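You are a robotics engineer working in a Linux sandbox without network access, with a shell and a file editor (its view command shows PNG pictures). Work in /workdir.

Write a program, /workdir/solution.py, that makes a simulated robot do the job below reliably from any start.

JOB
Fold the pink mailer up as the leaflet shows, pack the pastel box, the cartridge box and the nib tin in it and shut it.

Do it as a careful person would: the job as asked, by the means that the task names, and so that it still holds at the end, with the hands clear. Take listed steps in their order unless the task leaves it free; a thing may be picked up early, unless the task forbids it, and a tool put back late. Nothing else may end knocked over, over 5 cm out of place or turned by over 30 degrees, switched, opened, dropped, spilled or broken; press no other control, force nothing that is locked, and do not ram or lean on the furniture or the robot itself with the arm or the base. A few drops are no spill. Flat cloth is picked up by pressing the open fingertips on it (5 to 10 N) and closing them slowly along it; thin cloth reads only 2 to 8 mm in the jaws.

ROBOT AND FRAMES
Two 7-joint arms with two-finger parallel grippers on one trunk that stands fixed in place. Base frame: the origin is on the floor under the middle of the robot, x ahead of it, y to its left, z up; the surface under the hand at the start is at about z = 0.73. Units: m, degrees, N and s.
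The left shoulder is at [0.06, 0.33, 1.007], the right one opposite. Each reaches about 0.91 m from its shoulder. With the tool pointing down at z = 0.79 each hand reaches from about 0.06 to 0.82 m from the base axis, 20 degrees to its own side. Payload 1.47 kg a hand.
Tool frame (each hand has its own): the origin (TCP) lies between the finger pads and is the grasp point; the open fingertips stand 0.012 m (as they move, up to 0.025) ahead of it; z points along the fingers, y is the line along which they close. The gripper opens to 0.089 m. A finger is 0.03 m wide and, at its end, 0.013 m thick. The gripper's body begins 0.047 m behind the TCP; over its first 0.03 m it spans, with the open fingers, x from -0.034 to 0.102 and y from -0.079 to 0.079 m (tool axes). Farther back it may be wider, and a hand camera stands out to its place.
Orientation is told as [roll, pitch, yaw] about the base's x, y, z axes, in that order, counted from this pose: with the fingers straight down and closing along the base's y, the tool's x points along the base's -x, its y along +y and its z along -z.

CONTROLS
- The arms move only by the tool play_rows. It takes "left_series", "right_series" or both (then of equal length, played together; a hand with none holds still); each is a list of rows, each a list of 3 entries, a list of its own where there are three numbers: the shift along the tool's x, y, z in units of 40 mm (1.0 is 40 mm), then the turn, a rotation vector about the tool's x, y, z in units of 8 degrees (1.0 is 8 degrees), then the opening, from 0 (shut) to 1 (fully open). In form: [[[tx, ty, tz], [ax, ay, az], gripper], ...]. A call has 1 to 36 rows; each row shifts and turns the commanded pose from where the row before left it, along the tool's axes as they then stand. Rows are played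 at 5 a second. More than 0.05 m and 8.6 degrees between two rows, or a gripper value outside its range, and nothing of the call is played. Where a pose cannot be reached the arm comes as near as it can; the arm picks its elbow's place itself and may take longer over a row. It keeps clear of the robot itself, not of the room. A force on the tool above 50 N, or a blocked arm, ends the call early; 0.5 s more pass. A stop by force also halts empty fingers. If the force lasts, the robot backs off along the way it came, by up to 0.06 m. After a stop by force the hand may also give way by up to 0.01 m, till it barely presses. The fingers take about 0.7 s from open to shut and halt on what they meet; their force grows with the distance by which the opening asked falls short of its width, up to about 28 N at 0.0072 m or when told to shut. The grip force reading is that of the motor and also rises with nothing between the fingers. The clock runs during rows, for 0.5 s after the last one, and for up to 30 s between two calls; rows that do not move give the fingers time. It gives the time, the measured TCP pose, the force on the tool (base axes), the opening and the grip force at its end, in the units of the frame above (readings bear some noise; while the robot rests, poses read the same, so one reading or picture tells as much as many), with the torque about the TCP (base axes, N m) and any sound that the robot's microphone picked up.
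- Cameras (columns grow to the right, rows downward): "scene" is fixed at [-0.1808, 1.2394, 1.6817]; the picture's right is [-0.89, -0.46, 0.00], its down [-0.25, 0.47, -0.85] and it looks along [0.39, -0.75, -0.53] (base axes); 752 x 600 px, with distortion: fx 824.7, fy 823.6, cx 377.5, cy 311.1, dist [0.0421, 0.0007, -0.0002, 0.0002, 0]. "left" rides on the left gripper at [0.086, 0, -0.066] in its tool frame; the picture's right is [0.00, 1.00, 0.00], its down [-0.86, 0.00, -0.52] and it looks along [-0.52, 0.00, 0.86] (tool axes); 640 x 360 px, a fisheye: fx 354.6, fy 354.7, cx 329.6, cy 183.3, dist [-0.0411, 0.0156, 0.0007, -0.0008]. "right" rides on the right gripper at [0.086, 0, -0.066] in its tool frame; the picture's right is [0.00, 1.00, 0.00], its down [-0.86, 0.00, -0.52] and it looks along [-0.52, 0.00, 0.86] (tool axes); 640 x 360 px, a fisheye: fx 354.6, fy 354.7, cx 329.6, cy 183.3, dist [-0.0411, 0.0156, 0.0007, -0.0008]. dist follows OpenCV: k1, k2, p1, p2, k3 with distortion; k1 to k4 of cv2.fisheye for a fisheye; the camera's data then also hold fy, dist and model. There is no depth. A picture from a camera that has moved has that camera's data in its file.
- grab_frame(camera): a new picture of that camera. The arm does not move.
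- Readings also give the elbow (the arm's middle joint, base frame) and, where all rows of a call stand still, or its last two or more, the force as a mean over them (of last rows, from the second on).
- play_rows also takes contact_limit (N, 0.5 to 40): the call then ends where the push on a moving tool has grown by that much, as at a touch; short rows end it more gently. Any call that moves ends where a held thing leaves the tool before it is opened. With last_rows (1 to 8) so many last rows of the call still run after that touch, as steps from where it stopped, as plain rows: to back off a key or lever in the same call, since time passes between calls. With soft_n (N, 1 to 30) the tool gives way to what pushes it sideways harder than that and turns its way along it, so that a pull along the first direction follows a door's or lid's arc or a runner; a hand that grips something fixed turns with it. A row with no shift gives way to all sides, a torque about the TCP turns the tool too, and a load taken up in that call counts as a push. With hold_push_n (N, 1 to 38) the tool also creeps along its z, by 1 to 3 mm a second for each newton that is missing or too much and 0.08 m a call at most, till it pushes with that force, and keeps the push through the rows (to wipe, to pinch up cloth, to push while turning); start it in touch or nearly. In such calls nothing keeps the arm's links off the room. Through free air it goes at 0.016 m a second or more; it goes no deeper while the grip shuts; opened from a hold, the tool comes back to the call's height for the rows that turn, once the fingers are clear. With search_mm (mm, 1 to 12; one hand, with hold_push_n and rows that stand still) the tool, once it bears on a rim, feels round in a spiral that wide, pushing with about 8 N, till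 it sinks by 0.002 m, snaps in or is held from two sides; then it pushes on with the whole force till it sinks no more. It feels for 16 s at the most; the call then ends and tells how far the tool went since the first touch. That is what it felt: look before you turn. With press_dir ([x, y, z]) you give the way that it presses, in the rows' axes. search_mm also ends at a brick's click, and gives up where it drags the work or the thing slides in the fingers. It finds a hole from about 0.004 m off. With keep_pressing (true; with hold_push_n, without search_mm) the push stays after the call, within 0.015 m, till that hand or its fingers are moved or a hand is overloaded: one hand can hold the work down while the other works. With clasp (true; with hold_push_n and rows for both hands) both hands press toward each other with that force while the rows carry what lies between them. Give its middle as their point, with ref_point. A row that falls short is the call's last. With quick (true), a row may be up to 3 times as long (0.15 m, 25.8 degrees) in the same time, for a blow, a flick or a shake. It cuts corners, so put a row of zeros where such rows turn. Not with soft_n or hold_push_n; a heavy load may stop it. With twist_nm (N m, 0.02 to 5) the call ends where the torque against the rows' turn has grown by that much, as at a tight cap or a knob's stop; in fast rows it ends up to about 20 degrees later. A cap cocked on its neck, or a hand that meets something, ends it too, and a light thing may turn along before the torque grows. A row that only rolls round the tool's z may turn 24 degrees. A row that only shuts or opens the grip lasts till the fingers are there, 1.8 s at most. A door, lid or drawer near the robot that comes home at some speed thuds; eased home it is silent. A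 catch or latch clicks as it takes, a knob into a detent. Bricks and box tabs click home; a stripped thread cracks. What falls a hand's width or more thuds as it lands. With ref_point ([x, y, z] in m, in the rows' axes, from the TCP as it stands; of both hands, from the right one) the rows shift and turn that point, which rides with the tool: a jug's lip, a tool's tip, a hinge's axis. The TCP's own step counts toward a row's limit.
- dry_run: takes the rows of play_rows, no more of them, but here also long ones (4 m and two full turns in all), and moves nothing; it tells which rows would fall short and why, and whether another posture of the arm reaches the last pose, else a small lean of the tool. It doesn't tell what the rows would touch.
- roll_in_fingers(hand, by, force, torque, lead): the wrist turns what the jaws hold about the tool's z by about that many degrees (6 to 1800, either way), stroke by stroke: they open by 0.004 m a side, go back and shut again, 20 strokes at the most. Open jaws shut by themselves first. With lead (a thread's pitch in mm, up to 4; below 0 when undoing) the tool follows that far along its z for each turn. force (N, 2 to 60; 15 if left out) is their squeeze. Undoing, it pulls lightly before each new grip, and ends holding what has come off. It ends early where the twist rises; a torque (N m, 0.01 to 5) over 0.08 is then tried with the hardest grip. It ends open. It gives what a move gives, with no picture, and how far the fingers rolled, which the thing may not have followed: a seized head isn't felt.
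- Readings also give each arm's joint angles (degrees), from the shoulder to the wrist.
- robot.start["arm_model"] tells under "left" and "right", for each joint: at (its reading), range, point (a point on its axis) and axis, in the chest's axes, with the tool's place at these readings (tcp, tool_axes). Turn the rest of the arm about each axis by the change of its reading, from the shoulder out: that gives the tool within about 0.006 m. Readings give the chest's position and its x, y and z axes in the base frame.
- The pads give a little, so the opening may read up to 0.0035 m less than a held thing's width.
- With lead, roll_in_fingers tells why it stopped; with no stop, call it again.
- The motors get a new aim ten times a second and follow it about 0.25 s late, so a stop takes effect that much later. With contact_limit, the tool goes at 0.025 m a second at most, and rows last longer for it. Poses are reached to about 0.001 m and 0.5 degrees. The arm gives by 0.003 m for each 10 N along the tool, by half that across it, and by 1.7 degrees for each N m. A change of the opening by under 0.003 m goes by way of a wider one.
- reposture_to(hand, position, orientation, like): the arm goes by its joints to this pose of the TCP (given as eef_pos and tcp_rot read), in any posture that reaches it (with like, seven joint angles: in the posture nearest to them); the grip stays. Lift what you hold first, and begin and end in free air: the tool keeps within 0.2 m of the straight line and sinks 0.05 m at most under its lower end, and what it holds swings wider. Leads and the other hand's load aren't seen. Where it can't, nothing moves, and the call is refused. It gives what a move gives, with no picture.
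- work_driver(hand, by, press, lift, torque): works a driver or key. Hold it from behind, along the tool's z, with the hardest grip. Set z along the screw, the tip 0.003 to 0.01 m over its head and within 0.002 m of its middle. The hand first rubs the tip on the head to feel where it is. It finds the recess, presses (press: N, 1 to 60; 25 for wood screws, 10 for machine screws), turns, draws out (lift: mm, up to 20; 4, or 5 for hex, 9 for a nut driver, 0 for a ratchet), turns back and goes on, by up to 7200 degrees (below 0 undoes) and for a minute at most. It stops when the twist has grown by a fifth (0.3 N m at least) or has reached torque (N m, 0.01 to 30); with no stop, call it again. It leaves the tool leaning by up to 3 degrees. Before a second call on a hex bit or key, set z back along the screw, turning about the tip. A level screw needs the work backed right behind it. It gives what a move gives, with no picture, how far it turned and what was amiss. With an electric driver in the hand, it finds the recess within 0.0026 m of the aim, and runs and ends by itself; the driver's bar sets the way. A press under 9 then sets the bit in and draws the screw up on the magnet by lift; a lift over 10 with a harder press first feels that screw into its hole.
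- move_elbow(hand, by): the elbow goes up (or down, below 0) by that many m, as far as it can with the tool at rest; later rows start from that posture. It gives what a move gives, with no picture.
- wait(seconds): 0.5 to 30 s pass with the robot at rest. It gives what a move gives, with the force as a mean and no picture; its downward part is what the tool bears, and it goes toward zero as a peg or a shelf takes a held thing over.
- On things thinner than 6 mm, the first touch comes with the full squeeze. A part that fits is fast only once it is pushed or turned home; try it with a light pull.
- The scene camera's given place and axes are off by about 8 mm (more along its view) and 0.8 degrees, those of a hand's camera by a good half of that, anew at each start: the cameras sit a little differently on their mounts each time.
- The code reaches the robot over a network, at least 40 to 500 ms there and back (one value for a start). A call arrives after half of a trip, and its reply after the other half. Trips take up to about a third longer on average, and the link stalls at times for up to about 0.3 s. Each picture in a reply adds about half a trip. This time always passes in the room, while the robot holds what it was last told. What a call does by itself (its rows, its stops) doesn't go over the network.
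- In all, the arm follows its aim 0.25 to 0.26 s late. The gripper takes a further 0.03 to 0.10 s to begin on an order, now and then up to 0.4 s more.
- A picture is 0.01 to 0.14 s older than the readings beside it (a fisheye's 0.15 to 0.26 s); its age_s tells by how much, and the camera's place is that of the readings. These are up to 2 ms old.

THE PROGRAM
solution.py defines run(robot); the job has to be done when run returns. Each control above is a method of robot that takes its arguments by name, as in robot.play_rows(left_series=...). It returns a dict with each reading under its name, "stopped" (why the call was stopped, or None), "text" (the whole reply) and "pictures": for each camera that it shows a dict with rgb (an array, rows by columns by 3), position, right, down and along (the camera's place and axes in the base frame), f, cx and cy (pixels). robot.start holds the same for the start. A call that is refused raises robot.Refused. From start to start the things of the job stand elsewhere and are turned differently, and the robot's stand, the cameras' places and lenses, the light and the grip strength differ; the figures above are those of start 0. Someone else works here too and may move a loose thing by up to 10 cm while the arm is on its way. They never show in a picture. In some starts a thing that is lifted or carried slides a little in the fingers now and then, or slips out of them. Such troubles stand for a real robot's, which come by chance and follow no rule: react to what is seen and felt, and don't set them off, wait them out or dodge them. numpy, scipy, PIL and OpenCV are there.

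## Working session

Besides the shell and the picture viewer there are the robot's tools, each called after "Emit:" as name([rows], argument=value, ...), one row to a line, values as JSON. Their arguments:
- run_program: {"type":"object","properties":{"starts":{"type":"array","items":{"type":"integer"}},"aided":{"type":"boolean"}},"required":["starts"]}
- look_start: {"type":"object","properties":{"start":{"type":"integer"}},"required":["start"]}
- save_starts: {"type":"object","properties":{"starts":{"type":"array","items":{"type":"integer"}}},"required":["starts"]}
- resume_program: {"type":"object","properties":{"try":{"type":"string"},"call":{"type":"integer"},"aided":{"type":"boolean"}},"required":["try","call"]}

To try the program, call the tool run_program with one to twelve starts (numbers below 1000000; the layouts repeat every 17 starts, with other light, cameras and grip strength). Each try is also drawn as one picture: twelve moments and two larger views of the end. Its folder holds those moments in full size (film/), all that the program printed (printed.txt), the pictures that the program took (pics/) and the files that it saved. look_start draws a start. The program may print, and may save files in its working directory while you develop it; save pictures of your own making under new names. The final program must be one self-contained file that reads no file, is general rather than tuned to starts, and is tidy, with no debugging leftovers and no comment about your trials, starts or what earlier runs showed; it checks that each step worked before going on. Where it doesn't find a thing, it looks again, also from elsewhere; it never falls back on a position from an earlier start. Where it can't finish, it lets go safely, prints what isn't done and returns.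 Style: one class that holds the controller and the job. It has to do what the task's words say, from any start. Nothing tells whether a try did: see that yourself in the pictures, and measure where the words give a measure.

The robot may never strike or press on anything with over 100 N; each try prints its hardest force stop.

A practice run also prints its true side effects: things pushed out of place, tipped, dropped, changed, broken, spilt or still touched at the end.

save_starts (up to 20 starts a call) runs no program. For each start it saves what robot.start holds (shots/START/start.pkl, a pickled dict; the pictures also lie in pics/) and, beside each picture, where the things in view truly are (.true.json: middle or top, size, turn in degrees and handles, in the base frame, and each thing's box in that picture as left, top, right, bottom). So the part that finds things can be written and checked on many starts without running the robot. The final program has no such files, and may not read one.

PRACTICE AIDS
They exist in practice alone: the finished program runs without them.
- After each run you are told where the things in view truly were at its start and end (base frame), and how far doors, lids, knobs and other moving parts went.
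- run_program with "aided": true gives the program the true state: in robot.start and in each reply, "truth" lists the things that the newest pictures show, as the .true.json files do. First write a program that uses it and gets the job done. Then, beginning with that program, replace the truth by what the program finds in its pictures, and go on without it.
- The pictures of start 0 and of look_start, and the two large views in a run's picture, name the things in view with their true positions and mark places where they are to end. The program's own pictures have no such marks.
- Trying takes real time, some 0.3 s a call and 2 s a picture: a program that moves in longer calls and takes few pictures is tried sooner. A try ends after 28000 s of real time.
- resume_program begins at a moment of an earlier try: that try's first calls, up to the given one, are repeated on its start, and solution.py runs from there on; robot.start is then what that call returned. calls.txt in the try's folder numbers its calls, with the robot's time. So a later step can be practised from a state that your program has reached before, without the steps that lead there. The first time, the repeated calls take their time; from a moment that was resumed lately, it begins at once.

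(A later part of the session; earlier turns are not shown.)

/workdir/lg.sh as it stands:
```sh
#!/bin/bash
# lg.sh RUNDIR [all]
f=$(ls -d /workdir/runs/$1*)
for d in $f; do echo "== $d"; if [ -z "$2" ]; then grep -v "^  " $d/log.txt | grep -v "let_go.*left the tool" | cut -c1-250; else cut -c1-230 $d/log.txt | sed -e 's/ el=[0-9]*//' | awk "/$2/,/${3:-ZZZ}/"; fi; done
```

```bash
cd /workdir; ls runs | tail -20; ./lg.sh 124_start25 'MARK after fold_lid_flaps' | cut -c1-210
```

```text
121_start16
122_start16
122_start3
122_start5
123_start16
123_start3
123_start5
124_start18
124_start19
124_start21
124_start23
124_start25
124_start26
125_start16
125_start3
126_start16
126_start3
127_start16
127_start3
127_start5
== /workdir/runs/124_start25
MARK after fold_lid_flaps [] call 284 t 691.9 wall 638
  285 r t=694 fly:384<hold:394 tip=[130.9  -0.1 147.8] err=[-0.4 -0.  -0.6] F=[-0.6  0.7 -0.1] gap=56.5 q=[9, 1, 5, 130, 26, 48, 86] oF=[-0.1  0.1 -0.5]
  286 r t=698 hold:395<pin_side:1147 tip=[96.   0.5 54.6] err=[-1.5  1.9  5. ] F=[-0.8 -1.6  8.7] gap=56.9 q=[12, 14, 9, 132, 34, 32, 80] oF=[-0.3  0.3  0. ]
  287 r t=699 hold:401<pin_side:1147 tip=[95.6  0.9 54.3] err=[-1.7  2.7 10.1] F=[ 1.  -3.1 19. ] gap=58.4 q=[12, 14, 9, 132, 35, 32, 80] oF=[-0.3  0.8  0.2]
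  288 r t=700 hold:401<pin_side:1147 tip=[95.9  0.9 54.2] err=[-1.6  3.4 12.3] F=[ 0.8 -4.  21.7] gap=58.8 q=[11, 14, 9, 132, 35, 32, 79] oF=[ 0.4  0.7 -0.3]
  289 l t=705 fly:384<pack:1288 tip=[-141.3  -69.2  198.6] err=[-1.2  0.8  1.3] F=[0.1 0.1 0.1] gap=88.9 q=[13, -9, 17, 131, 3, 58, 154] oF=[ 0.4 -3.2 21.2]
SEE 290 l pack:1288 [486.4 -20.9 -89. ] err [-0.4 -0.6 -0.2] q=0.93/0.3 fw=83/83 bw=83/88 l=8/-1 t=58/56 rfe=108/89 rbe=80/89 row=87/90 rwt=99/83 riw=92/96 rwi=94/92 lfe=100/ lbe=81/ low=89/ lwt=90/ liw=98/ lwi
!  FOLD right front ear 108 89.4
  291 l t=709 fly:384<pick:684 tip=[-308.9   35.6  116.1] err=[0.2 1.2 1. ] F=[ 0.1  0.  -0.2] gap=88.9 q=[3, 7, 2, 128, 0, 45, 96] oF=[ 0.5 -2.9 21. ]
THING 292 pastel box pick:684<pack_thing:1273 [515.9 265.3  90.3] 0.97 ([0.516, 0.267, 0.739], 90.0, 0)
  293 l t=711 pick:690<pack_thing:1273 tip=[-304.5   36.9   30.2] err=[0.  2.2 0.3] F=[0.5 0.6 0.6] gap=71.5 q=[1, 17, 1, 130, 22, 34, 74] oF=[ 0.7 -3.3 20.9]
  294 l t=712 pick:691<pack_thing:1273 tip=[-303.9   36.4   10.5] err=[0.6 1.7 0.6] F=[ 0.9  0.3 -0.2] gap=71.5 q=[1, 20, 2, 131, 23, 31, 72] oF=[ 0.5 -1.9 20.1]
  295 l t=714 pick:692<pack_thing:1273 tip=[-304.8   35.6   12.1] err=[0.1 0.9 0.6] F=[ 0.2 -0.3 -0.4] gap=50.2 q=[1, 19, 1, 131, 23, 32, 73] oF=[ 0.3 -2.7 20.4]
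  296 l t=715 pick:694<pack_thing:1273 tip=[-305.7   36.2   52.6] err=[-0.8  1.4  1.1] F=[ 1.  -0.  -1.5] gap=50.2 q=[1, 13, 0, 130, 20, 38, 75] oF=[ 0.3 -2.6 19.9]
  297 l t=719 fly:384<stow:740 tip=[-234.9  -48.3   89.5] err=[0.2 1.1 0.4] F=[-0.3  0.8 -0.8] gap=50.2 q=[9, -9, 10, 154, -6, 24, -155] oF=[ 1.  -2.6 20.9]
  298 l t=724 stow:741<pack_thing:1275 tip=[-14.8 -12.9  34.4] err=[-0.8  3.4  0.3] F=[-0.3  0.   0.2] gap=50.2 q=[22, 24, 19, 122, -32, 30, -113] oF=[ 0.1 -1.9 20.6]
INHAND 299 pastel box off [ 3.   0.1 -2.8] yaw 0 tilt 0
  300 l t=725 set_down:702<stow:742 tip=[-14.5 -13.7  15.1] err=[-0.5  2.7  0.5] F=[-0.3  0.2 -0.9] gap=50.2 q=[23, 27, 18, 122, -35, 28, -111] oF=[ 0.4 -2.2 21.2]
  301 l t=727 set_down:705<stow:742 tip=[-15.3 -14.4  32.9] err=[-1.3  2.2  1.1] F=[ 0.5 -0.3 -0.8] gap=57.2 q=[22, 24, 19, 122, -33, 30, -112] oF=[-0.1 -1.6 20.4]
  302 l t=729 leave_box:748<stow:743 tip=[-14.5 -78.5 111.2] err=[-0.5  1.5  1.1] F=[ 0.2  0.9 -0.1] gap=57.2 q=[20, 7, 27, 131, -20, 37, -117] oF=[ 0.6 -2.2 20. ]
  303 l t=732 fly:384<packed_at:753 tip=[ -3.6  10.4 219.5] err=[-3.6  0.4  2.3] F=[0.1 0.3 0.1] gap=88.6 q=[16, 19, 26, 96, -9, 67, -135] oF=[ 0.5 -2.  20.4]
THING 304 pastel box packed_at:753<pack_thing:1276 [490.5  -5.9   1.6] 0.95 ([0.488, -0.006, 0.742], -179.0, 0)
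  305 l t=734 fly:384<shove:767 tip=[-14.6 -79.1 111.6] err=[0.4 0.9 1.6] F=[0.7 0.2 0.4] gap=0.1 q=[18, 6, 30, 131, -20, 38, -116] oF=[ 0.6 -1.3 20.1]
  306 l t=739 shove:768<pack_thing:1280 tip=[-7.  -6.1 15.8] err=[0.3 1.2 1.1] F=[ 0.3 -0.2  0.6] gap=0.1 q=[20, 28, 21, 119, -37, 30, -109] oF=[ 0.5 -3.  20.2]
  307 l t=741 shove:770<pack_thing:1280 tip=[-3.3 -4.3 32.1] err=[0.3 3.1 0.4] F=[-0.3  0.  -0.8] gap=0.1 q=[20, 27, 22, 118, -35, 32, -111] oF=[ 0.6 -1.7 19.6]
  308 l t=743 leave_box:748<shove:771 tip=[ -3.8 -79.2 112.8] err=[-0.2  0.7  2.8] F=[-0.3  0.3  0. ] gap=0.1 q=[18, 8, 31, 129, -22, 39, -114] oF=[ 0.7 -2.8 20.3]
  309 l t=747 fly:384<pack:1288 tip=[-140.4  -69.6  199.5] err=[-0.4  0.4  2.3] F=[0.1 0.2 0.1] gap=88.8 q=[9, -10, 21, 131, 4, 58, 154] oF=[ 0.3 -2.  20.2]
SEE 310 l pack:1288 [487.5 -20.4 -88.8] err [-0.6 -0.6  0. ] q=0.95/0.3 fw=83/83 bw=83/88 l=6/-1 t=58/55 rfe=94/89 rbe=80/89 row=87/90 rwt=103/83 riw=92/96 rwi=92/92 lfe=100/ lbe=80/ low=88/ lwt=90/ liw=98/ lwi
!  FOLD right wall top 103 83.3
  311 l t=751 fly:384<pick:684 tip=[-297.4  -60.   114.5] err=[-0.6  0.9  0.5] F=[ 0.1  0.4 -0. ] gap=88.8 q=[4, -10, 4, 147, 1, 42, 98] oF=[ 0.4 -1.5 20.1]
THING 312 cartridge box pick:684<pack_thing:1273 [421.1 264.6  90.8] 0.96 ([0.421, 0.265, 0.738], -90.0, 0)
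  313 l t=754 pick:690<pack_thing:1273 tip=[-294.9  -61.1   28. ] err=[ 0.4 -0.5 -1. ] F=[ 0.5 -0.4  0.5] gap=62.0 q=[6, 3, -1, 151, 26, 28, 73] oF=[-0.3 -2.1 19.9]
  314 l t=755 pick:691<pack_thing:1273 tip=[-294.4  -59.3    9.9] err=[1.  1.2 0.9] F=[-0.5  0.3  0. ] gap=62.0 q=[6, 7, 0, 150, 29, 25, 70] oF=[ 0.2 -1.8 20.4]
  315 l t=757 pick:692<pack_thing:1273 tip=[-294.2  -59.8   11.2] err=[1.4 0.7 1.3] F=[ 0.1 -0.2  0. ] gap=39.9 q=[6, 6, 0, 150, 28, 26, 70] oF=[ 0.6 -1.6 19.6]
  316 l t=758 pick:694<pack_thing:1273 tip=[-295.9  -59.9   50.9] err=[-0.3  0.6  1. ] F=[-0.4  0.5  0.1] gap=39.9 q=[6, -2, -2, 150, 22, 33, 76] oF=[ 1.1 -1.8 20. ]
  317 l t=762 fly:384<stow:740 tip=[-235.6  -39.3   88.5] err=[-0.5 -0.1  1. ] F=[-1.   0.4 -0.3] gap=39.9 q=[21, -8, -3, 152, -11, 24, -152] oF=[ 0.4 -1.3 20.4]
  318 l t=766 stow:741<pack_thing:1275 tip=[ 18.4 -16.   34.8] err=[-1.7  0.1  2.3] F=[-0.6 -0.1 -0.1] gap=39.9 q=[37, 26, 7, 118, -23, 30, -116] oF=[ 0.8 -2.  19.5]
INHAND 319 cartridge box off [ 0.7 -0.  -1.7] yaw 0 tilt 0
  320 l t=768 set_down:702<stow:742 tip=[ 20.5 -15.9  14.2] err=[0.4 0.2 1.2] F=[-0.  -1.2 -0.2] gap=39.9 q=[38, 28, 6, 117, -25, 28, -115] oF=[ 0.4 -1.1 19.5]
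  321 l t=770 set_down:705<stow:742 tip=[ 20.8 -16.   31.1] err=[0.7 0.3 1.2] F=[-0.9  0.4 -0.1] gap=47.4 q=[37, 26, 7, 117, -24, 30, -116] oF=[ 1.2 -0.9 19.8]
  322 l t=772 leave_box:748<stow:743 tip=[ 19.  -78.6 109.4] err=[-1.   1.3 -0.7] F=[ 0.1 -0.5 -0.7] gap=47.4 q=[38, 10, 12, 125, -19, 38, -115] oF=[ 0.4 -1.7 19.7]
  323 l t=774 fly:384<packed_at:753 tip=[  0.1  13.2 216.5] err=[ 0.1  3.2 -0.8] F=[-0.1  0.4 -0.2] gap=88.9 q=[32, 18, 8, 95, -3, 67, -138] oF=[ 0.3 -1.3 19.6]
THING 324 cartridge box packed_at:753<pack_thing:1276 [481.3 -41.9   1.4] 0.97 ([0.48, -0.041, 0.741], 1.0, 0)
  325 l t=777 fly:384<shove:767 tip=[ 21.5 -79.3 111.4] err=[0.2 0.7 1.4] F=[ 0.7 -0.1  0.1] gap=0.1 q=[38, 11, 12, 124, -18, 39, -115] oF=[-0.2 -0.8 19.6]
  326 l t=782 shove:768<pack_thing:1280 tip=[16.4 -4.4 22.5] err=[-0.8  3.   8.8] F=[-5.2 -2.3 13.1] gap=0.1 q=[36, 28, 7, 116, -24, 30, -117] oF=[ 1.1 -1.1 19.4]
  327 l t=783 shove:770<pack_thing:1280 tip=[14.3 -7.3 33.2] err=[0.8 0.  2.5] F=[ 0.   0.5 -0.7] gap=0.1 q=[37, 26, 6, 117, -22, 30, -118] oF=[ 0.2 -1.5 18.9]
  328 l t=785 leave_box:748<shove:771 tip=[ 14.1 -78.8 109.9] err=[ 0.6  1.2 -0.1] F=[-1.1 -0.2  0.4] gap=0.1 q=[39, 10, 11, 126, -18, 38, -115] oF=[-0.3 -0.7 19.2]
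  329 l t=790 fly:384<pack:1288 tip=[-137.7  -69.1  199.7] err=[2.3 0.9 2.5] F=[ 0.1 -0.1 -0.1] gap=88.7 q=[26, -9, 4, 130, 1, 58, 157] oF=[ 0.5 -1.1 19.2]
SEE 330 l pack:1288 [487.9 -20.  -88.6] err [-1.  -1.  -0.1] q=0.94/0.3 fw=83/83 bw=83/87 l=7/-1 t=58/55 rfe=97/89 rbe=80/89 row=87/90 rwt=87/83 riw=92/96 rwi=90/92 lfe=100/ lbe=81/ low=88/ lwt=90/ liw=98/ lwi=
!  FOLD left wing 112 91.5
  331 l t=794 fly:384<pick:684 tip=[-262.9  135.7  115.9] err=[ 1.  -0.2  1.9] F=[ 0.3  0.1 -0. ] gap=88.7 q=[17, 25, -10, 103, 5, 52, 95] oF=[ 0.4 -1.1 19.3]
THING 332 nib tin pick:684<pack_thing:1273 [617.1 232.1  90.6] 0.91 ([0.618, 0.235, 0.738], 90.0, 0)
  333 l t=796 pick:690<pack_thing:1273 tip=[-259.3  135.4   30.7] err=[-0.5 -0.2  1.7] F=[-0.3  0.9  0. ] gap=57.9 q=[9, 32, -4, 107, 21, 42, 80] oF=[ 0.6 -1.5 19.1]
  334 l t=797 pick:691<pack_thing:1273 tip=[-257.9  135.7   10.7] err=[0.9 0.1 1.7] F=[-0.6 -0.2  0.1] gap=57.9 q=[9, 34, -4, 107, 22, 40, 80] oF=[ 0.3  0.1 19.4]
  335 l t=799 pick:692<pack_thing:1273 tip=[-257.8  135.4   11.8] err=[ 1.2 -0.2  2.2] F=[ 0.3  0.2 -0.1] gap=36.1 q=[9, 33, -4, 107, 22, 40, 80] oF=[ 0.5 -0.9 19.2]
  336 l t=800 pick:694<pack_thing:1273 tip=[-258.3  134.3   52.5] err=[ 0.8 -1.3  2.9] F=[ 0.1 -0.   0.1] gap=36.1 q=[9, 29, -5, 107, 20, 45, 82] oF=[ 0.6 -1.2 18.5]
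  337 l t=804 fly:384<stow:740 tip=[-235.6  -39.2   89.9] err=[-0.5  1.   2.7] F=[-0.5  0.4  0.1] gap=36.1 q=[-1, -8, 19, 152, -3, 25, -157] oF=[ 0.7 -0.5 19.1]
  338 l t=808 stow:741<pack_thing:1275 tip=[  5.7 -18.3  35. ] err=[ 0.6 -2.2  2.7] F=[-0.  -0.6 -1.1] gap=36.1 q=[18, 27, 26, 119, -37, 33, -108] oF=[-0.1 -0.4 18.9]
INHAND 339 nib tin off [ 2.8  0.  -0.8] yaw 0 tilt 0
  340 l t=810 set_down:702<stow:742 tip=[  5.2 -17.   29.3] err=[ 0.1 -0.9  3.5] F=[ 0.1 -0.5  2. ] gap=36.1 q=[18, 27, 26, 119, -38, 32, -107] oF=[ 0.9 -1.  18.8]
  341 l t=812 set_down:705<stow:742 tip=[  5.3 -17.   44.6] err=[ 0.1 -0.7  2.2] F=[-0.8 -0.3  0.4] gap=42.7 q=[17, 26, 27, 119, -36, 34, -109] oF=[ 1.1 -0.2 18.7]
  342 l t=814 leave_box:748<stow:743 tip=[  2.3 -80.5 113.3] err=[-2.8 -0.6  3.3] F=[ 1.1 -0.3  0.4] gap=42.7 q=[14, 9, 35, 128, -23, 39, -113] oF=[-0.1 -0.9 19.6]
  343 l t=816 fly:384<packed_at:753 tip=[ -3.3   9.9 219.6] err=[-3.3 -0.   2.5] F=[-0.2  0.5 -0.4] gap=88.4 q=[10, 20, 34, 95, -12, 68, -132] oF=[ 0.7 -1.  19. ]
THING 344 nib tin packed_at:753<pack_thing:1276 [481.7 -21.3  -2.4] 0.95 ([0.478, -0.021, 0.752], 177.0, 38)
MARK after pack [] call 345 t 817.4 wall 779
  346 l t=822 fly:384<shut:1292 tip=[-139.5  -70.6  199.7] err=[ 0.5 -0.7  2.6] F=[-0.3  0.1  0.1] gap=88.4 q=[11, -10, 19, 131, 4, 58, 154] oF=[ 0.8 -0.7 18.8]
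SEE 347 l shut:1292 [488.3 -20.4 -88.6] err [-0.4 -0.5 -0.3] q=0.93/0.3 fw=83/82 bw=83/87 l=7/-1 t=58/55 rfe=101/89 rbe=80/89 row=87/90 rwt=90/83 riw=92/96 rwi=89/92 lfe=99/ lbe=80/ low=88/ lwt=90/ liw=98/ lwi=
  348 l t=826 fly:384<shut_lid:1164 tip=[-21.7  49.7 183.4] err=[-0.2  0.6  4.6] F=[-0.3 -0.1  0.4] gap=88.4 q=[19, 44, 21, 62, -5, 94, 128] oF=[ 0.1 -0.  18.3]
  349 l t=829 shut_lid:1165<shut:1293 tip=[-25.  -19.8 119.6] err=[-0.5  2.2  5.1] F=[-0.4  2.3  2.4] gap=86.9 q=[15, 33, 25, 92, -3, 75, 131] oF=[ 1.3 -0.3 19.5]
  350 l t=832 shut_lid:1166<shut:1293 tip=[-25.5  -4.7 104.8] err=[-0.7  9.2 14.2] F=[-3.3  9.4 12. ] gap=54.0 q=[20, 20, 21, 112, -16, 49, 143] oF=[ 1.6 -2.3 19.3]
  351 l t=833 shut_lid:1167<shut:1293 tip=[-24.8 -16.   87. ] err=[ 0.2  4.7 16.3] F=[-7.   0.2 18.3] gap=51.9 q=[30, 14, 13, 127, -40, 32, 168] oF=[ 0.7 -1.8 18.3]
  352 l t=836 shut_lid:1168<shut:1293 tip=[-23.7 -33.2  68.6] err=[0.9 1.7 6.6] F=[0.  1.4 5.6] gap=62.8 q=[16, 26, 24, 109, -10, 54, 137] oF=[ 1.5 -2.8 18.2]
  353 l t=837 press:415<shut_lid:1169 tip=[-23.8 -32.7  67.9] err=[0.9 2.2 6.9] F=[-0.7  1.1  5.6] gap=62.8 q=[16, 27, 24, 109, -10, 54, 137] oF=[ 0.8 -2.3 19.2]
  354 l t=838 press:415<shut_lid:1169 tip=[-23.9 -32.2  66.9] err=[0.8 2.7 6.7] F=[-2.   1.7  6.1] gap=63.0 q=[17, 27, 24, 109, -10, 54, 137] oF=[ 1.3 -2.  19. ]
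  355 l t=840 press:415<shut_lid:1169 tip=[-24.  -32.4  66.9] err=[0.7 2.5 7.5] F=[-0.8  1.5  6.5] gap=63.0 q=[17, 27, 24, 109, -10, 54, 137] oF=[ 1.3 -2.1 19.4]
  356 l t=843 shut_lid:1173<shut:1293 tip=[-24.5 -25.   58.2] err=[ 0.3 -4.4  3. ] F=[ 0.1 -5.7  3.1] gap=65.2 q=[26, 19, 16, 124, -32, 33, 159] oF=[ 0.2 -0.8 18.9]
!  357 left shut_lid:1174<shut:1293 stopped in row 5 (left hand): the held thing left the tool; the commanded pose is now the measured one
  357 l t=845 shut_lid:1174<shut:1293 tip=[-26.9 -30.   65.2] err=[0. 0. 0.] F=[-1.7 -2.1  2.2] gap=62.6 q=[26, 17, 16, 125, -32, 33, 159] oF=[ 0.4 -1.4  3.2]
  358 r t=846 shut_lid:1174<shut:1293 tip=[97.2 -0.3 52.9] err=[-1.7  5.2 11.2] F=[-1.  -0.5 19.8] gap=57.8 q=[12, 14, 9, 132, 34, 32, 80] oF=[0.3 0.3 0.6]
  359 l t=848 shut_lid:1174<shut:1293 tip=[-22.8 -31.2 135.7] err=[ 2.1  0.8 -1.8] F=[-0.1 -0.1  0.6] gap=61.9 q=[25, 10, 19, 122, -23, 43, 151] oF=[-0.6 -1.6 20.3]
!  360 right let_go:941<shut:1294 stopped in row 6 (right hand): the held thing left the tool; the commanded pose is now the measured one
  360 r t=850 let_go:941<shut:1294 tip=[99.3 -0.1 56.6] err=[0. 0. 0.] F=[-0.4  0.6  0.1] gap=55.5 q=[12, 14, 8, 132, 33, 32, 80] oF=[ 0.2  0.4 -0.3]
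  361 l t=851 let_go:941<shut:1294 tip=[-25.2 -32.  136.8] err=[-0.3 -0.  -0.7] F=[-0.3  0.1  0. ] gap=61.9 q=[25, 9, 19, 123, -22, 43, 151] oF=[ 0.2 -0.5  0.5]
  362 r t=852 let_go:941<shut:1294 tip=[130.5  -3.2 144.6] err=[-1.7 -2.2 -1.4] F=[ 0.3 -0.3 -0.4] gap=55.5 q=[9, 1, 5, 131, 28, 46, 84] oF=[0.2 0.1 0. ]
  363 r t=854 fly:384<shut:1295 tip=[137.7 -68.1 195.8] err=[-2.3  1.9 -1.3] F=[ 0.1 -0.5  0.1] gap=88.5 q=[15, -11, 10, 134, 2, 58, 147] oF=[ 0.1 -0.2  0.2]
SEE 364 r shut:1295 [488.8 -18.  -88.4] err [ 0.2 -0.2 -0.4] q=0.95/0.3 fw=89/91 bw=90/91 l=48/47 t=63/62 rfe=101/ rbe=84/ row=89/ rwt=89/83 riw=92/ rwi=89/92 lfe=102/89 lbe=80/ low=86/90 lwt=89/80 liw=98/99 lw
!  Traceback (most recent call last):
  File "/workdir/dev.py", line 105, in go
    _,f,*a=S[s.stage]; f(*a); s.stage+=1; s.mark('after %s %s'%(f.__name__,a))
                       ~^^^^
  File "/workdir/job.py", line 1296, in shut
    require(self.folds['lid'] > 75, 'the lid would not stay shut')
    ~~~~~~~^^^^^^^^^^^^^^^^^^^^^^^^^^^^^^^^^^^^^^^^^^^^^^^^^^^^^^^
  File "/workdir/job.py", line 64, in require
    raise RuntimeError(trouble)
RuntimeError: the lid would not stay shut
```

```bash
cd /workdir; ./lg.sh 124_start19 | tail -30; grep -n "^  " runs/124_start19/log.txt | awk '{print}' | sed -e 's/tip=.*q=/q=/' -e 's/oF=.*//' | cut -c1-140 | head -130
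```

```text
INHAND 45 pastel box off [ 2.3 -0.5 -3.4] yaw 0 tilt 0
THING 49 pastel box park:725<clear_site:715 [685.5 386.8  89.9] 0.97 ([0.685, 0.384, 0.739], -90.0, 0)
PUSH ('right', 11, np.float64(182.0)) [ 441.7   65.8 -142.2]
SEE 58 l track_blank:836<place_blank:829 [ 438.    72.9 -144. ] err [-0.9 -0.7 -0. ] q=0.99/0.3 
PUSH ('right', 36, np.float64(62.0)) [ 483.2   65.4 -116. ]
SEE 67 l track_blank:836<place_blank:829 [ 482.5   74.1 -118.7] err [-0.8  0.2  0. ] q=0.99/0.3 
PUSH ('left', 31, np.float64(16.0)) [ 480.1   56.2 -116.1]
SEE 75 l track_blank:836<place_blank:829 [ 483.7   55.8 -116.2] err [-1.1  0.2 -0.2] q=0.99/0.3 
PUSH ('left', 35, np.float64(62.0)) [464.3 -24.9 -90.9]
SEE 82 r track_blank:836<place_blank:829 [471.2 -25.8 -92.7] err [-1.2  0.   0. ] q=1.00/0.2 
PUSH ('right', 60, np.float64(8.0)) [466.6 -21.  -90.6]
SEE 89 r track_blank:836<place_blank:829 [465.9 -20.6 -90.5] err [-1.3  0.1 -0.2] q=0.99/0.2 
SEE 101 r calibrate:554<prepare:1205 [466.3 -20.8 -90.4] err [-0.8  0.5 -0.1] q=1.00/0.2 
MARK after prepare [] call 102 t 261.1 wall 213
SEE 104 r fold_front:1208 [465.7 -20.9 -90.6] err [-0.6 -0.1 -0.3] q=0.99/0.2 
SEE 111 r fold_front:1210 [465.7 -20.7 -90.6] err [-0.8 -0.3 -0.2] q=0.98/0.2 
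SEE 120 r fold_front:1211 [469.  -21.6 -89.1] err [-1.2  0.  -0.2] q=0.98/0.2 fw=89/88 rfe=-13/ lfe=-12/-13
SEE 125 l fold_front:1213 [469.5 -22.1 -89.2] err [-0.4  0.2 -0.1] q=0.94/0.2 fw=94/88 rfe=-14/-13 lfe=-14/-13
MARK after fold_front [] call 126 t 340.8 wall 289
SEE 132 r fold_back:1219 [468.9 -21.8 -89.2] err [-0.9 -0.3 -0.1] q=0.97/0.2 fw=89/88 rfe=-13/ lfe=-12/-13
!  148 right crank_back:978<fold_back:1226 right hand out of reach, approached as far as the arm can: row 32 (row 32: joint 2, 7 at its end (1 is at the shoulder); short by 0.004 m and 6.0 degrees)
!  150 right crank_back:978<fold_back:1228 right hand out of reach, approached as far as the arm can: row 1 (row 1: joint 2, 7 at its end (1 is at the shoulder); short by 0.005 m and 7.0 degrees)
!  151 right release_ear:984<fold_back:1229 right hand out of reach, approached as far as the arm can: row 4 (row 4: joint 2, 7 at its end (1 is at the shoulder); short by 0.008 m and 1.0 degrees)
!  153 right fly:384<fold_back:1231 right hand out of reach, approached as far as the arm can: row 17 (row 17: joint 7 at its end (1 is at the shoulder); short by 0.008 m and 22.0 degrees)
SEE 154 r fold_back:1231 [469.9 -13.  -83.2] err [11.5 57.5 23.6] q=0.41/1.6 fw=91/ bw=37/ l=-25/-13 rfe=-24/ rbe=-5/-3 rwi=/6 lfe=-12/-14 lbe=-11/-4
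!  155 right fly:384<fold_back:1231 right hand out of reach, approached as far as the arm can: row 1 (row 1: joint 7 at its end (1 is at the shoulder); short by 0.033 m and 18.0 degrees)
SEE 156 r fold_back:1231 [ 419.7   15.2 -106.7] err [-1.2  1.1 -0. ] q=0.89/0.3 fw=91/ bw=42/ l=-17/-13 rfe=-24/ rbe=-7/-3 rwi=/6 lfe=-12/-14 lbe=-6/-4
!  Traceback (most recent call last):
RuntimeError: the back wall would not stay up

1:  1 l t=2 fly:384<circle:536 q=[44, -26, -4, 129, -2, 77, -139] el=1294 
2:  2 r t=6 fly:384<circle:536 q=[16, -39, 1, 138, 1, 80, -162] el=1267 
3:  5 l t=12 fly:384<circle:536 q=[14, 3, 13, 102, 0, 76, 117] el=1299 
4:  6 r t=16 fly:384<circle:536 q=[-39, -9, 47, 111, 7, 75, 96] el=1301 
5:  9 l t=20 fly:384<circle:536 q=[9, 16, 17, 85, -5, 79, 26] el=1274 
6:  10 r t=24 fly:384<circle:536 q=[-36, 12, 52, 95, -9, 78, 17] el=1286 
11:  13 r t=34 fly:384<make_way:606 q=[-57, -30, 33, 131, 16, 75, 58] el=1282 
12:  14 l t=37 fly:384<pick:684 q=[2, 55, 7, 58, 16, 55, 97] el=1132 
14:  16 l t=40 pick:690<park:722 q=[1, 60, 8, 60, 17, 48, 92] el=1107 
15:  17 l t=42 pick:691<park:722 q=[1, 62, 8, 60, 18, 46, 91] el=1096 
16:  18 l t=43 pick:692<park:722 q=[1, 62, 8, 61, 18, 46, 91] el=1101 
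17:  19 l t=45 pick:694<park:722 q=[1, 58, 7, 62, 18, 50, 92] el=1121 
18:  20 l t=48 fly:384<park:723 q=[-3, 46, 9, 85, 23, 42, 77] el=1175 
20:  22 l t=50 set_down:702<park:724 q=[-3, 48, 9, 85, 23, 40, 76] el=1166 
21:  23 l t=53 set_down:705<park:724 q=[-2, 46, 9, 85, 23, 42, 77] el=1172 
22:  24 l t=55 fly:384<park:725 q=[13, 48, -5, 64, 4, 68, 99] el=1162 
24:  26 l t=59 fly:384<pick:684 q=[19, 24, -1, 104, 0, 52, 103] el=1254 
26:  28 l t=61 pick:690<park:722 q=[20, 31, -2, 107, 1, 42, 106] el=1232 
27:  29 l t=63 pick:691<park:722 q=[20, 34, -2, 107, 1, 40, 106] el=1220 
28:  30 l t=64 pick:692<park:722 q=[20, 33, -2, 107, 1, 40, 106] el=1225 
29:  31 l t=66 pick:694<park:722 q=[20, 29, -2, 106, 1, 45, 106] el=1236 
30:  32 l t=70 fly:384<park:723 q=[-15, 43, 24, 90, -21, 51, -74] el=1189 
32:  34 l t=72 set_down:702<park:724 q=[-15, 45, 23, 90, -21, 49, -74] el=1179 
33:  35 l t=75 set_down:705<park:724 q=[-15, 43, 24, 90, -21, 51, -74] el=1189 
34:  36 l t=77 fly:384<park:725 q=[-16, 36, 26, 88, -18, 60, -76] el=1216 
36:  38 l t=82 fly:384<pick:684 q=[9, 2, 7, 135, 0, 43, 126] el=1299 
38:  40 l t=84 pick:690<park:722 q=[10, 13, 6, 136, -3, 31, 129] el=1280 
39:  41 l t=86 pick:691<park:722 q=[10, 16, 6, 136, -4, 27, 129] el=1275 
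40:  42 l t=88 pick:692<park:722 q=[10, 15, 6, 137, -4, 28, 129] el=1277 
41:  43 l t=89 pick:694<park:722 q=[10, 9, 6, 136, -2, 35, 128] el=1291 
42:  44 l t=94 fly:384<park:723 q=[-23, 45, 23, 86, -20, 53, -84] el=1179 
44:  46 l t=96 set_down:702<park:724 q=[-22, 47, 22, 86, -21, 51, -83] el=1173 
45:  47 l t=98 set_down:705<park:724 q=[-22, 46, 23, 86, -20, 53, -84] el=1177 
46:  48 l t=101 fly:384<park:725 q=[-23, 39, 25, 84, -17, 61, -85] el=1206 
48:  50 l t=106 fly:384<make_way:606 q=[-38, -26, 18, 131, 8, 74, 66] el=1292 
49:  51 r t=110 fly:384<push_blank:903 q=[-24, 49, 42, 92, -38, 55, 75] el=1169 
50:  52 r t=113 push_blank:904<place_blank:828 q=[-23, 51, 40, 92, -39, 53, 76] el=1161 
51:  53 r t=121 push_blank:907<place_blank:828 q=[3, 67, 43, 60, -44, 67, 44] el=1084 
52:  54 r t=128 push_blank:907<place_blank:828 q=[16, 69, 48, 59, -48, 69, 21] el=1078 
53:  55 r t=130 push_blank:909<place_blank:828 q=[16, 69, 51, 56, -49, 73, 20] el=1082 
55:  56 r t=134 fly:384<make_way:606 q=[-65, -33, 39, 130, 20, 77, 54] el=1275 
56:  57 l t=138 fly:384<overlook:600 q=[-26, -5, 52, 109, 4, 74, 114] el=1304 
58:  59 l t=142 fly:384<make_way:606 q=[-37, -26, 17, 132, 8, 73, 66] el=1292 
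59:  60 r t=147 fly:384<push_blank:903 q=[-21, 20, 54, 139, -30, 33, 22] el=1273 
60:  61 r t=149 push_blank:904<place_blank:828 q=[-17, 23, 49, 138, -36, 31, 25] el=1265 
61:  62 r t=150 press:415<push_blank:905 q=[-17, 23, 49, 138, -36, 31, 25] el=1265 
62:  63 r t=156 push_blank:907<place_blank:828 q=[-16, 42, 48, 112, -43, 46, -8] el=1199 
63:  64 r t=158 push_blank:909<place_blank:828 q=[-18, 39, 50, 112, -40, 48, -10] el=1214 
65:  65 r t=162 fly:384<make_way:606 q=[-73, -37, 44, 130, 25, 79, 50] el=1264 
66:  66 l t=166 fly:384<overlook:600 q=[-24, 8, 50, 100, -6, 76, 118] el=1295 
68:  68 l t=170 fly:384<push_blank:903 q=[-28, 20, 38, 133, -23, 34, 89] el=1269 
69:  69 l t=173 push_blank:904<place_blank:828 q=[-26, 23, 35, 133, -26, 31, 92] el=1260 
70:  70 l t=174 press:415<push_blank:905 q=[-26, 23, 35, 133, -26, 31, 92] el=1260 
71:  71 l t=176 press:415<push_blank:905 q=[-26, 23, 35, 133, -26, 31, 92] el=1260 
72:  72 l t=178 push_blank:907<place_blank:828 q=[-21, 23, 35, 132, -26, 31, 98] el=1260 
73:  73 l t=180 push_blank:909<place_blank:828 q=[-24, 19, 38, 134, -21, 33, 94] el=1274 
75:  74 l t=183 fly:384<overlook:600 q=[-26, 9, 54, 99, -8, 76, 120] el=1290 
77:  76 l t=189 fly:384<push_blank:903 q=[-38, 25, 51, 132, -33, 36, -78] el=1260 
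78:  77 l t=191 push_blank:904<place_blank:828 q=[-35, 27, 47, 132, -37, 34, -76] el=1251 
79:  78 l t=197 push_blank:907<place_blank:828 q=[-20, 21, 48, 141, -33, 29, -36] el=1268 
80:  79 l t=198 push_blank:909<place_blank:828 q=[-27, 15, 56, 143, -24, 31, -42] el=1281 
82:  80 l t=203 fly:384<make_way:606 q=[-84, -44, 50, 129, 32, 84, 43] el=1240 
83:  81 r t=207 fly:384<overlook:600 q=[-83, -38, 85, 98, 38, 86, 88] el=1243 
85:  83 r t=212 fly:384<push_blank:903 q=[-138, -53, 145, 80, 33, 57, -88] el=1148 
86:  84 r t=214 push_blank:904<place_blank:828 q=[-138, -55, 146, 80, 34, 56, -88] el=1142 
87:  85 r t=216 press:415<push_blank:905 q=[-138, -55, 146, 80, 34, 56, -88] el=1142 
88:  86 r t=218 push_blank:907<place_blank:828 q=[-136, -54, 146, 81, 34, 55, -88] el=1142 
89:  87 r t=219 push_blank:909<place_blank:828 q=[-136, -52, 144, 80, 33, 58, -88] el=1152 
91:  88 r t=224 fly:384<overlook:600 q=[-83, -32, 89, 98, 33, 83, 92] el=1254 
93:  90 l t=230 fly:384<circle:536 q=[3, -30, 26, 143, 14, 65, -160] el=1284 
94:  91 r t=234 fly:384<circle:536 q=[3, -34, 20, 147, 12, 66, -166] el=1279 
95:  94 l t=240 fly:384<circle:536 q=[-81, -35, 88, 112, 37, 74, 85] el=1246 
96:  95 r t=245 fly:384<circle:536 q=[-79, -26, 86, 116, 28, 68, 85] el=1272 
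97:  98 l t=249 fly:384<circle:536 q=[-106, -27, 115, 100, 26, 70, 2] el=1261 
98:  99 r t=252 fly:384<circle:536 q=[-110, -21, 117, 104, 20, 68, 0] el=1273 
101:  103 r t=264 fly:384<fold_front:1208 q=[-49, -44, 65, 135, 41, 73, 118] el=1233 
103:  105 l t=268 fly:384<hold:394 q=[-99, -33, 113, 118, 63, 66, 70] el=1244 
104:  106 l t=272 hold:395<pin_floor:936 q=[-104, -43, 125, 116, 77, 59, 64] el=1200 
105:  107 l t=273 hold:401<pin_floor:936 q=[-104, -44, 125, 116, 77, 59, 64] el=1199 
106:  108 l t=275 hold:401<pin_floor:936 q=[-104, -44, 125, 116, 78, 59, 64] el=1199 
107:  109 l t=276 hold:401<pin_floor:936 q=[-104, -44, 125, 116, 78, 60, 64] el=1199 
108:  110 r t=278 fly:384<fold_front:1210 q=[-49, -44, 64, 135, 41, 73, 118] el=1234 
110:  112 r t=282 fly:384<meet_edge:923 q=[-67, -41, 113, 136, 60, 36, 91] el=1214 
111:  113 r t=285 meet_edge:924<raise_front:951 q=[-70, -43, 117, 135, 64, 34, 89] el=1204 
112:  114 r t=287 meet_edge:925<raise_front:951 q=[-72, -44, 118, 134, 64, 35, 88] el=1204 
113:  115 r t=289 meet_edge:932<raise_front:951 q=[-72, -44, 118, 133, 64, 36, 88] el=1202 
114:  116 r t=293 raise_front:952<fold_front:1211 q=[-92, -48, 118, 114, 55, 51, 87] el=1186 
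115:  118 r t=327 raise_front:956<fold_front:1211 q=[-71, -39, 104, 126, 48, 52, 94] el=1227 
116:  119 r t=330 fly:384<fold_front:1211 q=[-48, -44, 64, 136, 41, 72, 118] el=1232 
119:  121 l t=333 let_go:941<fold_front:1212 q=[-104, -44, 124, 116, 78, 60, 64] el=1195 
120:  122 r t=334 let_go:941<fold_front:1212 q=[-48, -44, 64, 136, 41, 72, 118] el=1231 
121:  123 l t=336 let_go:941<fold_front:1212 q=[-99, -33, 113, 118, 64, 65, 69] el=1242 
122:  124 l t=339 fly:384<fold_front:1213 q=[-51, -47, 70, 131, 45, 75, 122] el=1220 
125:  127 l t=344 fly:384<hold:394 q=[-100, -32, 114, 118, 62, 64, 72] el=1248 
126:  128 l t=347 hold:395<pin_floor:936 q=[-104, -43, 125, 116, 77, 58, 66] el=1200 
127:  129 l t=349 hold:401<pin_floor:936 q=[-104, -44, 126, 116, 77, 59, 65] el=1197 
128:  130 l t=351 hold:401<pin_floor:936 q=[-104, -44, 126, 116, 78, 59, 65] el=1197 
129:  131 r t=353 fly:384<fold_back:1219 q=[-50, -43, 65, 135, 40, 72, 117] el=1240 
131:  133 r t=358 fly:384<meet_edge:923 q=[-118, -34, 137, 116, 40, 43, -7] el=1226 
132:  134 r t=360 meet_edge:924<pinch_ear:965 q=[-119, -37, 139, 116, 42, 42, -8] el=1218 
133:  135 r t=363 meet_edge:925<pinch_ear:965 q=[-118, -38, 139, 115, 42, 42, -7] el=1214 
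134:  136 r t=364 meet_edge:932<pinch_ear:965 q=[-118, -38, 139, 114, 42, 42, -7] el=1215 
135:  137 r t=366 meet_edge:932<pinch_ear:965 q=[-118, -38, 138, 114, 42, 42, -7] el=1216 
136:  138 r t=367 meet_edge:932<pinch_ear:965 q=[-118, -38, 139, 114, 42, 42, -7] el=1216 
137:  139 r t=372 pinch_ear:966<fold_back:1220 q=[-138, -58, 145, 70, 38, 92, 3] el=1124 
138:  140 r t=374 pinch_ear:969<fold_back:1220 q=[-138, -58, 145, 70, 35, 92, 3] el=1126 
140:  141 l t=376 let_go:941<fold_back:1224 q=[-104, -43, 126, 116, 77, 58, 65] el=1202 
141:  142 r t=378 let_go:941<fold_back:1224 q=[-138, -58, 145, 70, 35, 92, 2] el=1125 
142:  143 l t=379 let_go:941<fold_back:1224 q=[-100, -32, 114, 118, 64, 64, 70] el=1245 
143:  144 l t=382 fly:384<hold:394 q=[-79, -25, 92, 134, 49, 53, 72] el=1270 
144:  145 l t=386 hold:395<fold_back:1225 q=[-98, -35, 118, 133, 67, 46, 62] el=1232 
145:  146 l t=387 hold:401<fold_back:1225 q=[-98, -35, 118, 133, 67, 46, 62] el=1232 
146:  147 l t=388 hold:401<fold_back:1225 q=[-97, -35, 118, 133, 67, 45, 62] el=1234 
148:  148 r t=396 crank_back:978<fold_back:1226 q=[-97, -115, 91, 137, 154, 133, -176] el=877 
150:  150 r t=426 crank_back:978<fold_back:1228 q=[-96, -115, 92, 138, 155, 132, -176] el=877 
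152:  151 r t=429 release_ear:984<fold_back:1229 q=[-98, -115, 90, 138, 154, 134, -176] el=884 
153:  152 r t=432 release_ear:985<fold_back:1229 q=[-80, -89, 77, 138, 111, 117, -113] el=1019 
155:  153 r t=437 fly:384<fold_back:1231 q=[-99, -48, 106, 130, 93, 76, 175] el=1187 
158:  155 r t=439 fly:384<fold_back:1231 q=[-99, -48, 106, 130, 93, 76, 175] el=1187 
161:  File "/workdir/dev.py", line 105, in go
162:    _,f,*a=S[s.stage]; f(*a); s.stage+=1; s.mark('after %s %s'%(f.__name__,a))
163:                       ~^^^^
164:  File "/workdir/job.py", line 1232, in fold_back
165:    require(self.folds['back wall'] > 70, 'the back wall would not stay up')
166:    ~~~~~~~^^^^^^^^^^^^^^^^^^^^^^^^^^^^^^^^^^^^^^^^^^^^^^^^^^^^^^^^^^^^^^^^^
167:  File "/workdir/job.py", line 64, in require
168:    raise RuntimeError(trouble)
```

```bash
cd /workdir; grep -n "shut_lid\|^SEE.*shut\|PEEK" runs/117_start0/log.txt | cut -c1-260; ls runs/124_start25 runs/124_start25/film; tail -30 runs/124_start25/printed.txt; cat sim.py | head -80
```

```text
197:  331 l t=878 fly:377<shut_lid:1083 tip=[-21.6  51.4 178.5] err=[-0.1  2.6  0.7] F=[-0.7 -0.7 -0.3] gap=85.8 q=[15, 52, 35, 52, -17, 100, 129] el=1153 oF=[ 1.1 -0.5 19. ]
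198:  332 l t=881 shut_lid:1084<shut:1205 tip=[-24.3 -19.9 116.1] err=[0.3 2.  1.6] F=[-0.6  3.5  2.1] gap=86.8 q=[5, 39, 39, 88, -14, 78, 133] el=1206 oF=[ 0.1 -0.5 18.9]
199:!  333 left shut_lid:1085<shut:1205 stopped in row 11 (left hand): the held thing left the tool; the commanded pose is now the measured one
200:  333 l t=885 shut_lid:1085<shut:1205 tip=[-25.5 -15.2  94.2] err=[0. 0. 0.] F=[-1.1 -0.2  2.6] gap=45.6 q=[4, 25, 39, 111, -24, 51, 143] el=1256 oF=[1.6 1.1 4. ]
201:  334 r t=886 shut_lid:1085<shut:1205 tip=[97.6 -2.8 52.6] err=[-0.6  4.  10.8] F=[ 4.1 -2.8 23.2] gap=58.6 q=[12, 13, 9, 135, 37, 28, 82] el=1284 oF=[-0.5 -0.2  2.8]
202:  335 l t=887 shut_lid:1085<shut:1205 tip=[-24.6 -13.4  91.6] err=[0.3 1.5 2.2] F=[-1.5 -1.3  6.5] gap=46.4 q=[4, 26, 39, 110, -24, 52, 142] el=1255 oF=[ 3.5 -2.5 21.8]
203:!  336 left shut_lid:1086<shut:1205 stopped in row 5 (left hand): the held thing left the tool; the commanded pose is now the measured one
204:  336 l t=890 shut_lid:1086<shut:1205 tip=[-24.2 -20.2  71.3] err=[0. 0. 0.] F=[-1.   2.1  3.3] gap=45.7 q=[12, 19, 30, 125, -46, 32, 165] el=1271 oF=[ 2.3 -0.   3.4]
205:  337 r t=892 shut_lid:1086<shut:1205 tip=[97.4 -2.8 52.6] err=[-0.9  4.  10.8] F=[ 5.5 -4.9 23.8] gap=58.9 q=[12, 12, 9, 135, 37, 28, 83] el=1285 oF=[0.2 2.9 2.9]
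206:  338 l t=893 shut_lid:1086<shut:1205 tip=[-24.4 -21.   70.1] err=[0.8 0.3 0.6] F=[1.3 2.5 3.7] gap=45.5 q=[12, 19, 30, 125, -46, 33, 164] el=1273 oF=[ 4.1 -3.9 22.8]
207:  339 l t=896 shut_lid:1087<shut:1205 tip=[-24.1 -35.4  62.5] err=[ 0.8 -0.2  0.4] F=[1.  2.  4.6] gap=63.0 q=[6, 32, 37, 106, -20, 58, 138] el=1232 oF=[ 4.1 -3.8 22.1]
208:  340 l t=897 press:406<shut_lid:1088 tip=[-24.4 -35.1  60.9] err=[0.5 0.1 0.2] F=[0.2 1.  6.5] gap=63.0 q=[6, 32, 37, 106, -20, 57, 138] el=1232 oF=[ 4.1 -4.  22.6]
209:  341 l t=901 shut_lid:1092<shut:1205 tip=[-25.5 -25.5  51.8] err=[-0.6 -4.7 -2.9] F=[-1.6 -5.6  2.5] gap=63.3 q=[11, 23, 31, 122, -40, 35, 158] el=1259 oF=[ 3.1 -3.8 22.1]
210:  342 l t=904 shut_lid:1093<shut:1205 tip=[-24.7 -35.4 134. ] err=[ 0.2 -3.4 -3.4] F=[ 1.   0.3 -0.5] gap=61.6 q=[8, 11, 37, 123, -27, 42, 148] el=1288 oF=[ 3.9 -3.5 21.2]
212:SEE 344 l shut:1207 [488.4 -21.1 -92.6] err [ 0.2 -0.7  0.1] q=0.96/0.3 fw=88/89 bw=90/91 l=83/91 t=89/89 rfe=95/91 rbe=89/90 row=88/90 rwt=86/80 riw=98/99 rwi=92/92 lfe=88/ lbe=84/ low=88/ lwt=80/79 liw=97/ lwi=99/
218:SEE 349 r shut:1209 [489.  -20.2 -92.6] err [ 0.6 -0.9  0.1] q=0.95/0.3 fw=90/ bw=90/ l=83/ t=88/ rfe=95/89 rbe=89/ row=89/90 rwt=85/80 riw=98/99 rwi=92/92 lfe=88/89 lbe=84/89 low=88/90 lwt=80/79 liw=97/100 lwi=100/92
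runs/124_start25:
calls.txt
film
film.png
log.txt
looks.pkl
pics
printed.txt
solution.py

runs/124_start25/film:
00_0s.png
01_30s.png
02_67s.png
03_92s.png
04_137s.png
05_174s.png
06_287s.png
07_374s.png
08_523s.png
09_651s.png
10_852s.png
11_855s.png
FAILED shutting the lid RuntimeError('the lid would not stay shut')
"""offline clearance check of the hand against the mailer"""
import sys
from job import *
np.set_printoptions(precision=1,suppress=True,linewidth=200)
def gripper(gap):
    a=ahead(gap); g=gap/2; B=[]
    for s in (1,-1):
        def yb(n,x0,x1,y0,y1,z0,z1): B.append((n,vec(x0,min(s*y0,s*y1),z0),vec(x1,max(s*y0,s*y1),z1)))
        yb('knuckle',-15,15,g+3,g+22,a-55,a-40)
        yb('knuckle',-12,12,g+10,g+33,a-68,a-54)
    B.append(('palm',vec(-22,-50,-60),vec(22,50,-47)))
    B.append(('palm',vec(-30,-50,-80),vec(30,50,-60)))
    B.append(('body',vec(-37,-46,-150),vec(37,46,-80)))
    B.append(('wrist',vec(-48,-48,-300),vec(48,48,-150)))
    B.append(('block',vec(-55,-20,-116),vec(-30,20,-79)))
    B.append(('cam',vec(72,-13,-84),vec(102,13,-52)))
    B.append(('stalk',vec(40,-4,-125),vec(75,4,-85)))
    return B
PTS=[]
for n,(name,(_,ring)) in enumerate(PANELS.items()):
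    r=np.array(ring,np.float32); xs=np.arange(r[:,0].min(),r[:,0].max()+.1,4); ys=np.arange(r[:,1].min(),r[:,1].max()+.1,4)
    P=[(x,y,0) for x in xs for y in ys if cv2.pointPolygonTest(r,(float(x),float(y)),False)>=0]
    P+=[(z.real,z.imag,0) for z in along_outline(np.array(ring),3)]
    PTS.append((name,np.array(P)))
def cloud(box,folds):
    F=panel_frames(box,folds); return [(name,F.origin[n]+P@F.axes[n].T) for n,(name,P) in enumerate(PTS)]
def gaps(pose,cl,z0=730):
    out={}
    for part,lo,hi in gripper(max(0,pose.gap)):
        C=pose.p+np.array(list(product(*zip(lo,hi))))@pose.R.T
        out[part,'table']=min(out.get((part,'table'),99),C[:,2].min()-z0)
        for name,P in cl:
            q=abs((P-pose.p)@pose.R-(lo+hi)/2)-(hi-lo)/2
            d=(np.linalg.norm(np.maximum(q,0),axis=1)+np.minimum(q.max(1),0)).min()-1.3
            out[part,name]=min(out.get((part,name),99),d)
    return out
class Dry(MailerJob):
    def __init__(s,folds,x=480,y=-25):
        s.reply={'left_joint angles':[0]*6+[100],'right_joint angles':[0]*6+[100],'text':'','stopped':None}
        s.table=Frame(vec(0,0,730),np.eye(3)); s.box=inner(s.table,x,y,-90); s.folds=dict(folds); s.busy=set(); s.clicks=0; s.lid_lean=90-folds.get('back wall',90)
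        s.aim={h:stance(s.half(h),(250,0,230),0) for h in HANDS}; s.rec=[]
    def measured(s,h): return s.aim[h]
    def force(s,h): return vec(0,0,28 if h in s.busy else 2.5)
    def press(s,*a,**k): return True
    def dwell(s,t): pass
    def hold(s,h,p,height,push=0): s.busy.add(h); s.fly(h,shifted(p,-100*p.R[:,2]),height); s.move(h,p)
    def peek(s,*a): pass
    def locate(s,*a,**k): pass
    def home(s,h,p): s.aim[h]=p._replace(gap=s.aim[h].gap)
    def meet_edge(s,hand,pose,outward,newtons,height,on_table=True):
        s.fly(hand,shifted(pose,8*outward+20*UP),height); s.move(hand,pose); return 0,0
    def send(s,h,path,**k):
        f=sys._getframe(1)
        while f.f_code.co_name in('move','fly','hold'): f=f.f_back
        s.rec+=[('%s:%d'%(f.f_code.co_name,f.f_lineno),h,p) for p in path]; s.aim[h]=path[-1]
    def report(s,ignore=(),limit=5):
        cl=cloud(s.box,s.folds); best={}
        for c,h,p in s.rec:
            for (part,name),d in gaps(p,cl).items():
                if d<limit and not any(i in name for i in ignore) and d<best.get((c,part,name),(99,))[0]: best[c,part,name]=(d,(tip(p)-s.box.origin)@s.box.axes)
        for k,v in best.items(): print('  ',*k,'%.0f'%v[0],v[1])
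        for h in HANDS:
            P=[p for c,hh,p in s.rec if hh==h]
            if P:
                W=[tip(p)-295*p.R[:,2]-SHOULDER[h] for p in P]
                T=[wrap(azimuth(s.upright(h,p,0).R[:,0])-azimuth(w)) for p,w in zip(P,W)]
                print('  ',h,'reach %.0f..%.0f twist %.0f..%.0f'%(min(np.hypot(*w[:2]) for w in W),max(np.hypot(*w[:2]) for w in W),min(T),max(T)))
        s.rec=[]
WALLS={'front wall':88,'back wall':88,'left front ear':-13,'right front ear':-13,'left back ear':-19,'right back ear':-6}
EARS={**WALLS,**{h+e:92 for h in HANDS for e in(' front ear',' back ear')}}
def side(h): return {h+' outer wall':90,h+' wall top':83,h+' inner wall':97}
BOTH={**EARS,**side('left'),**side('right')}
```

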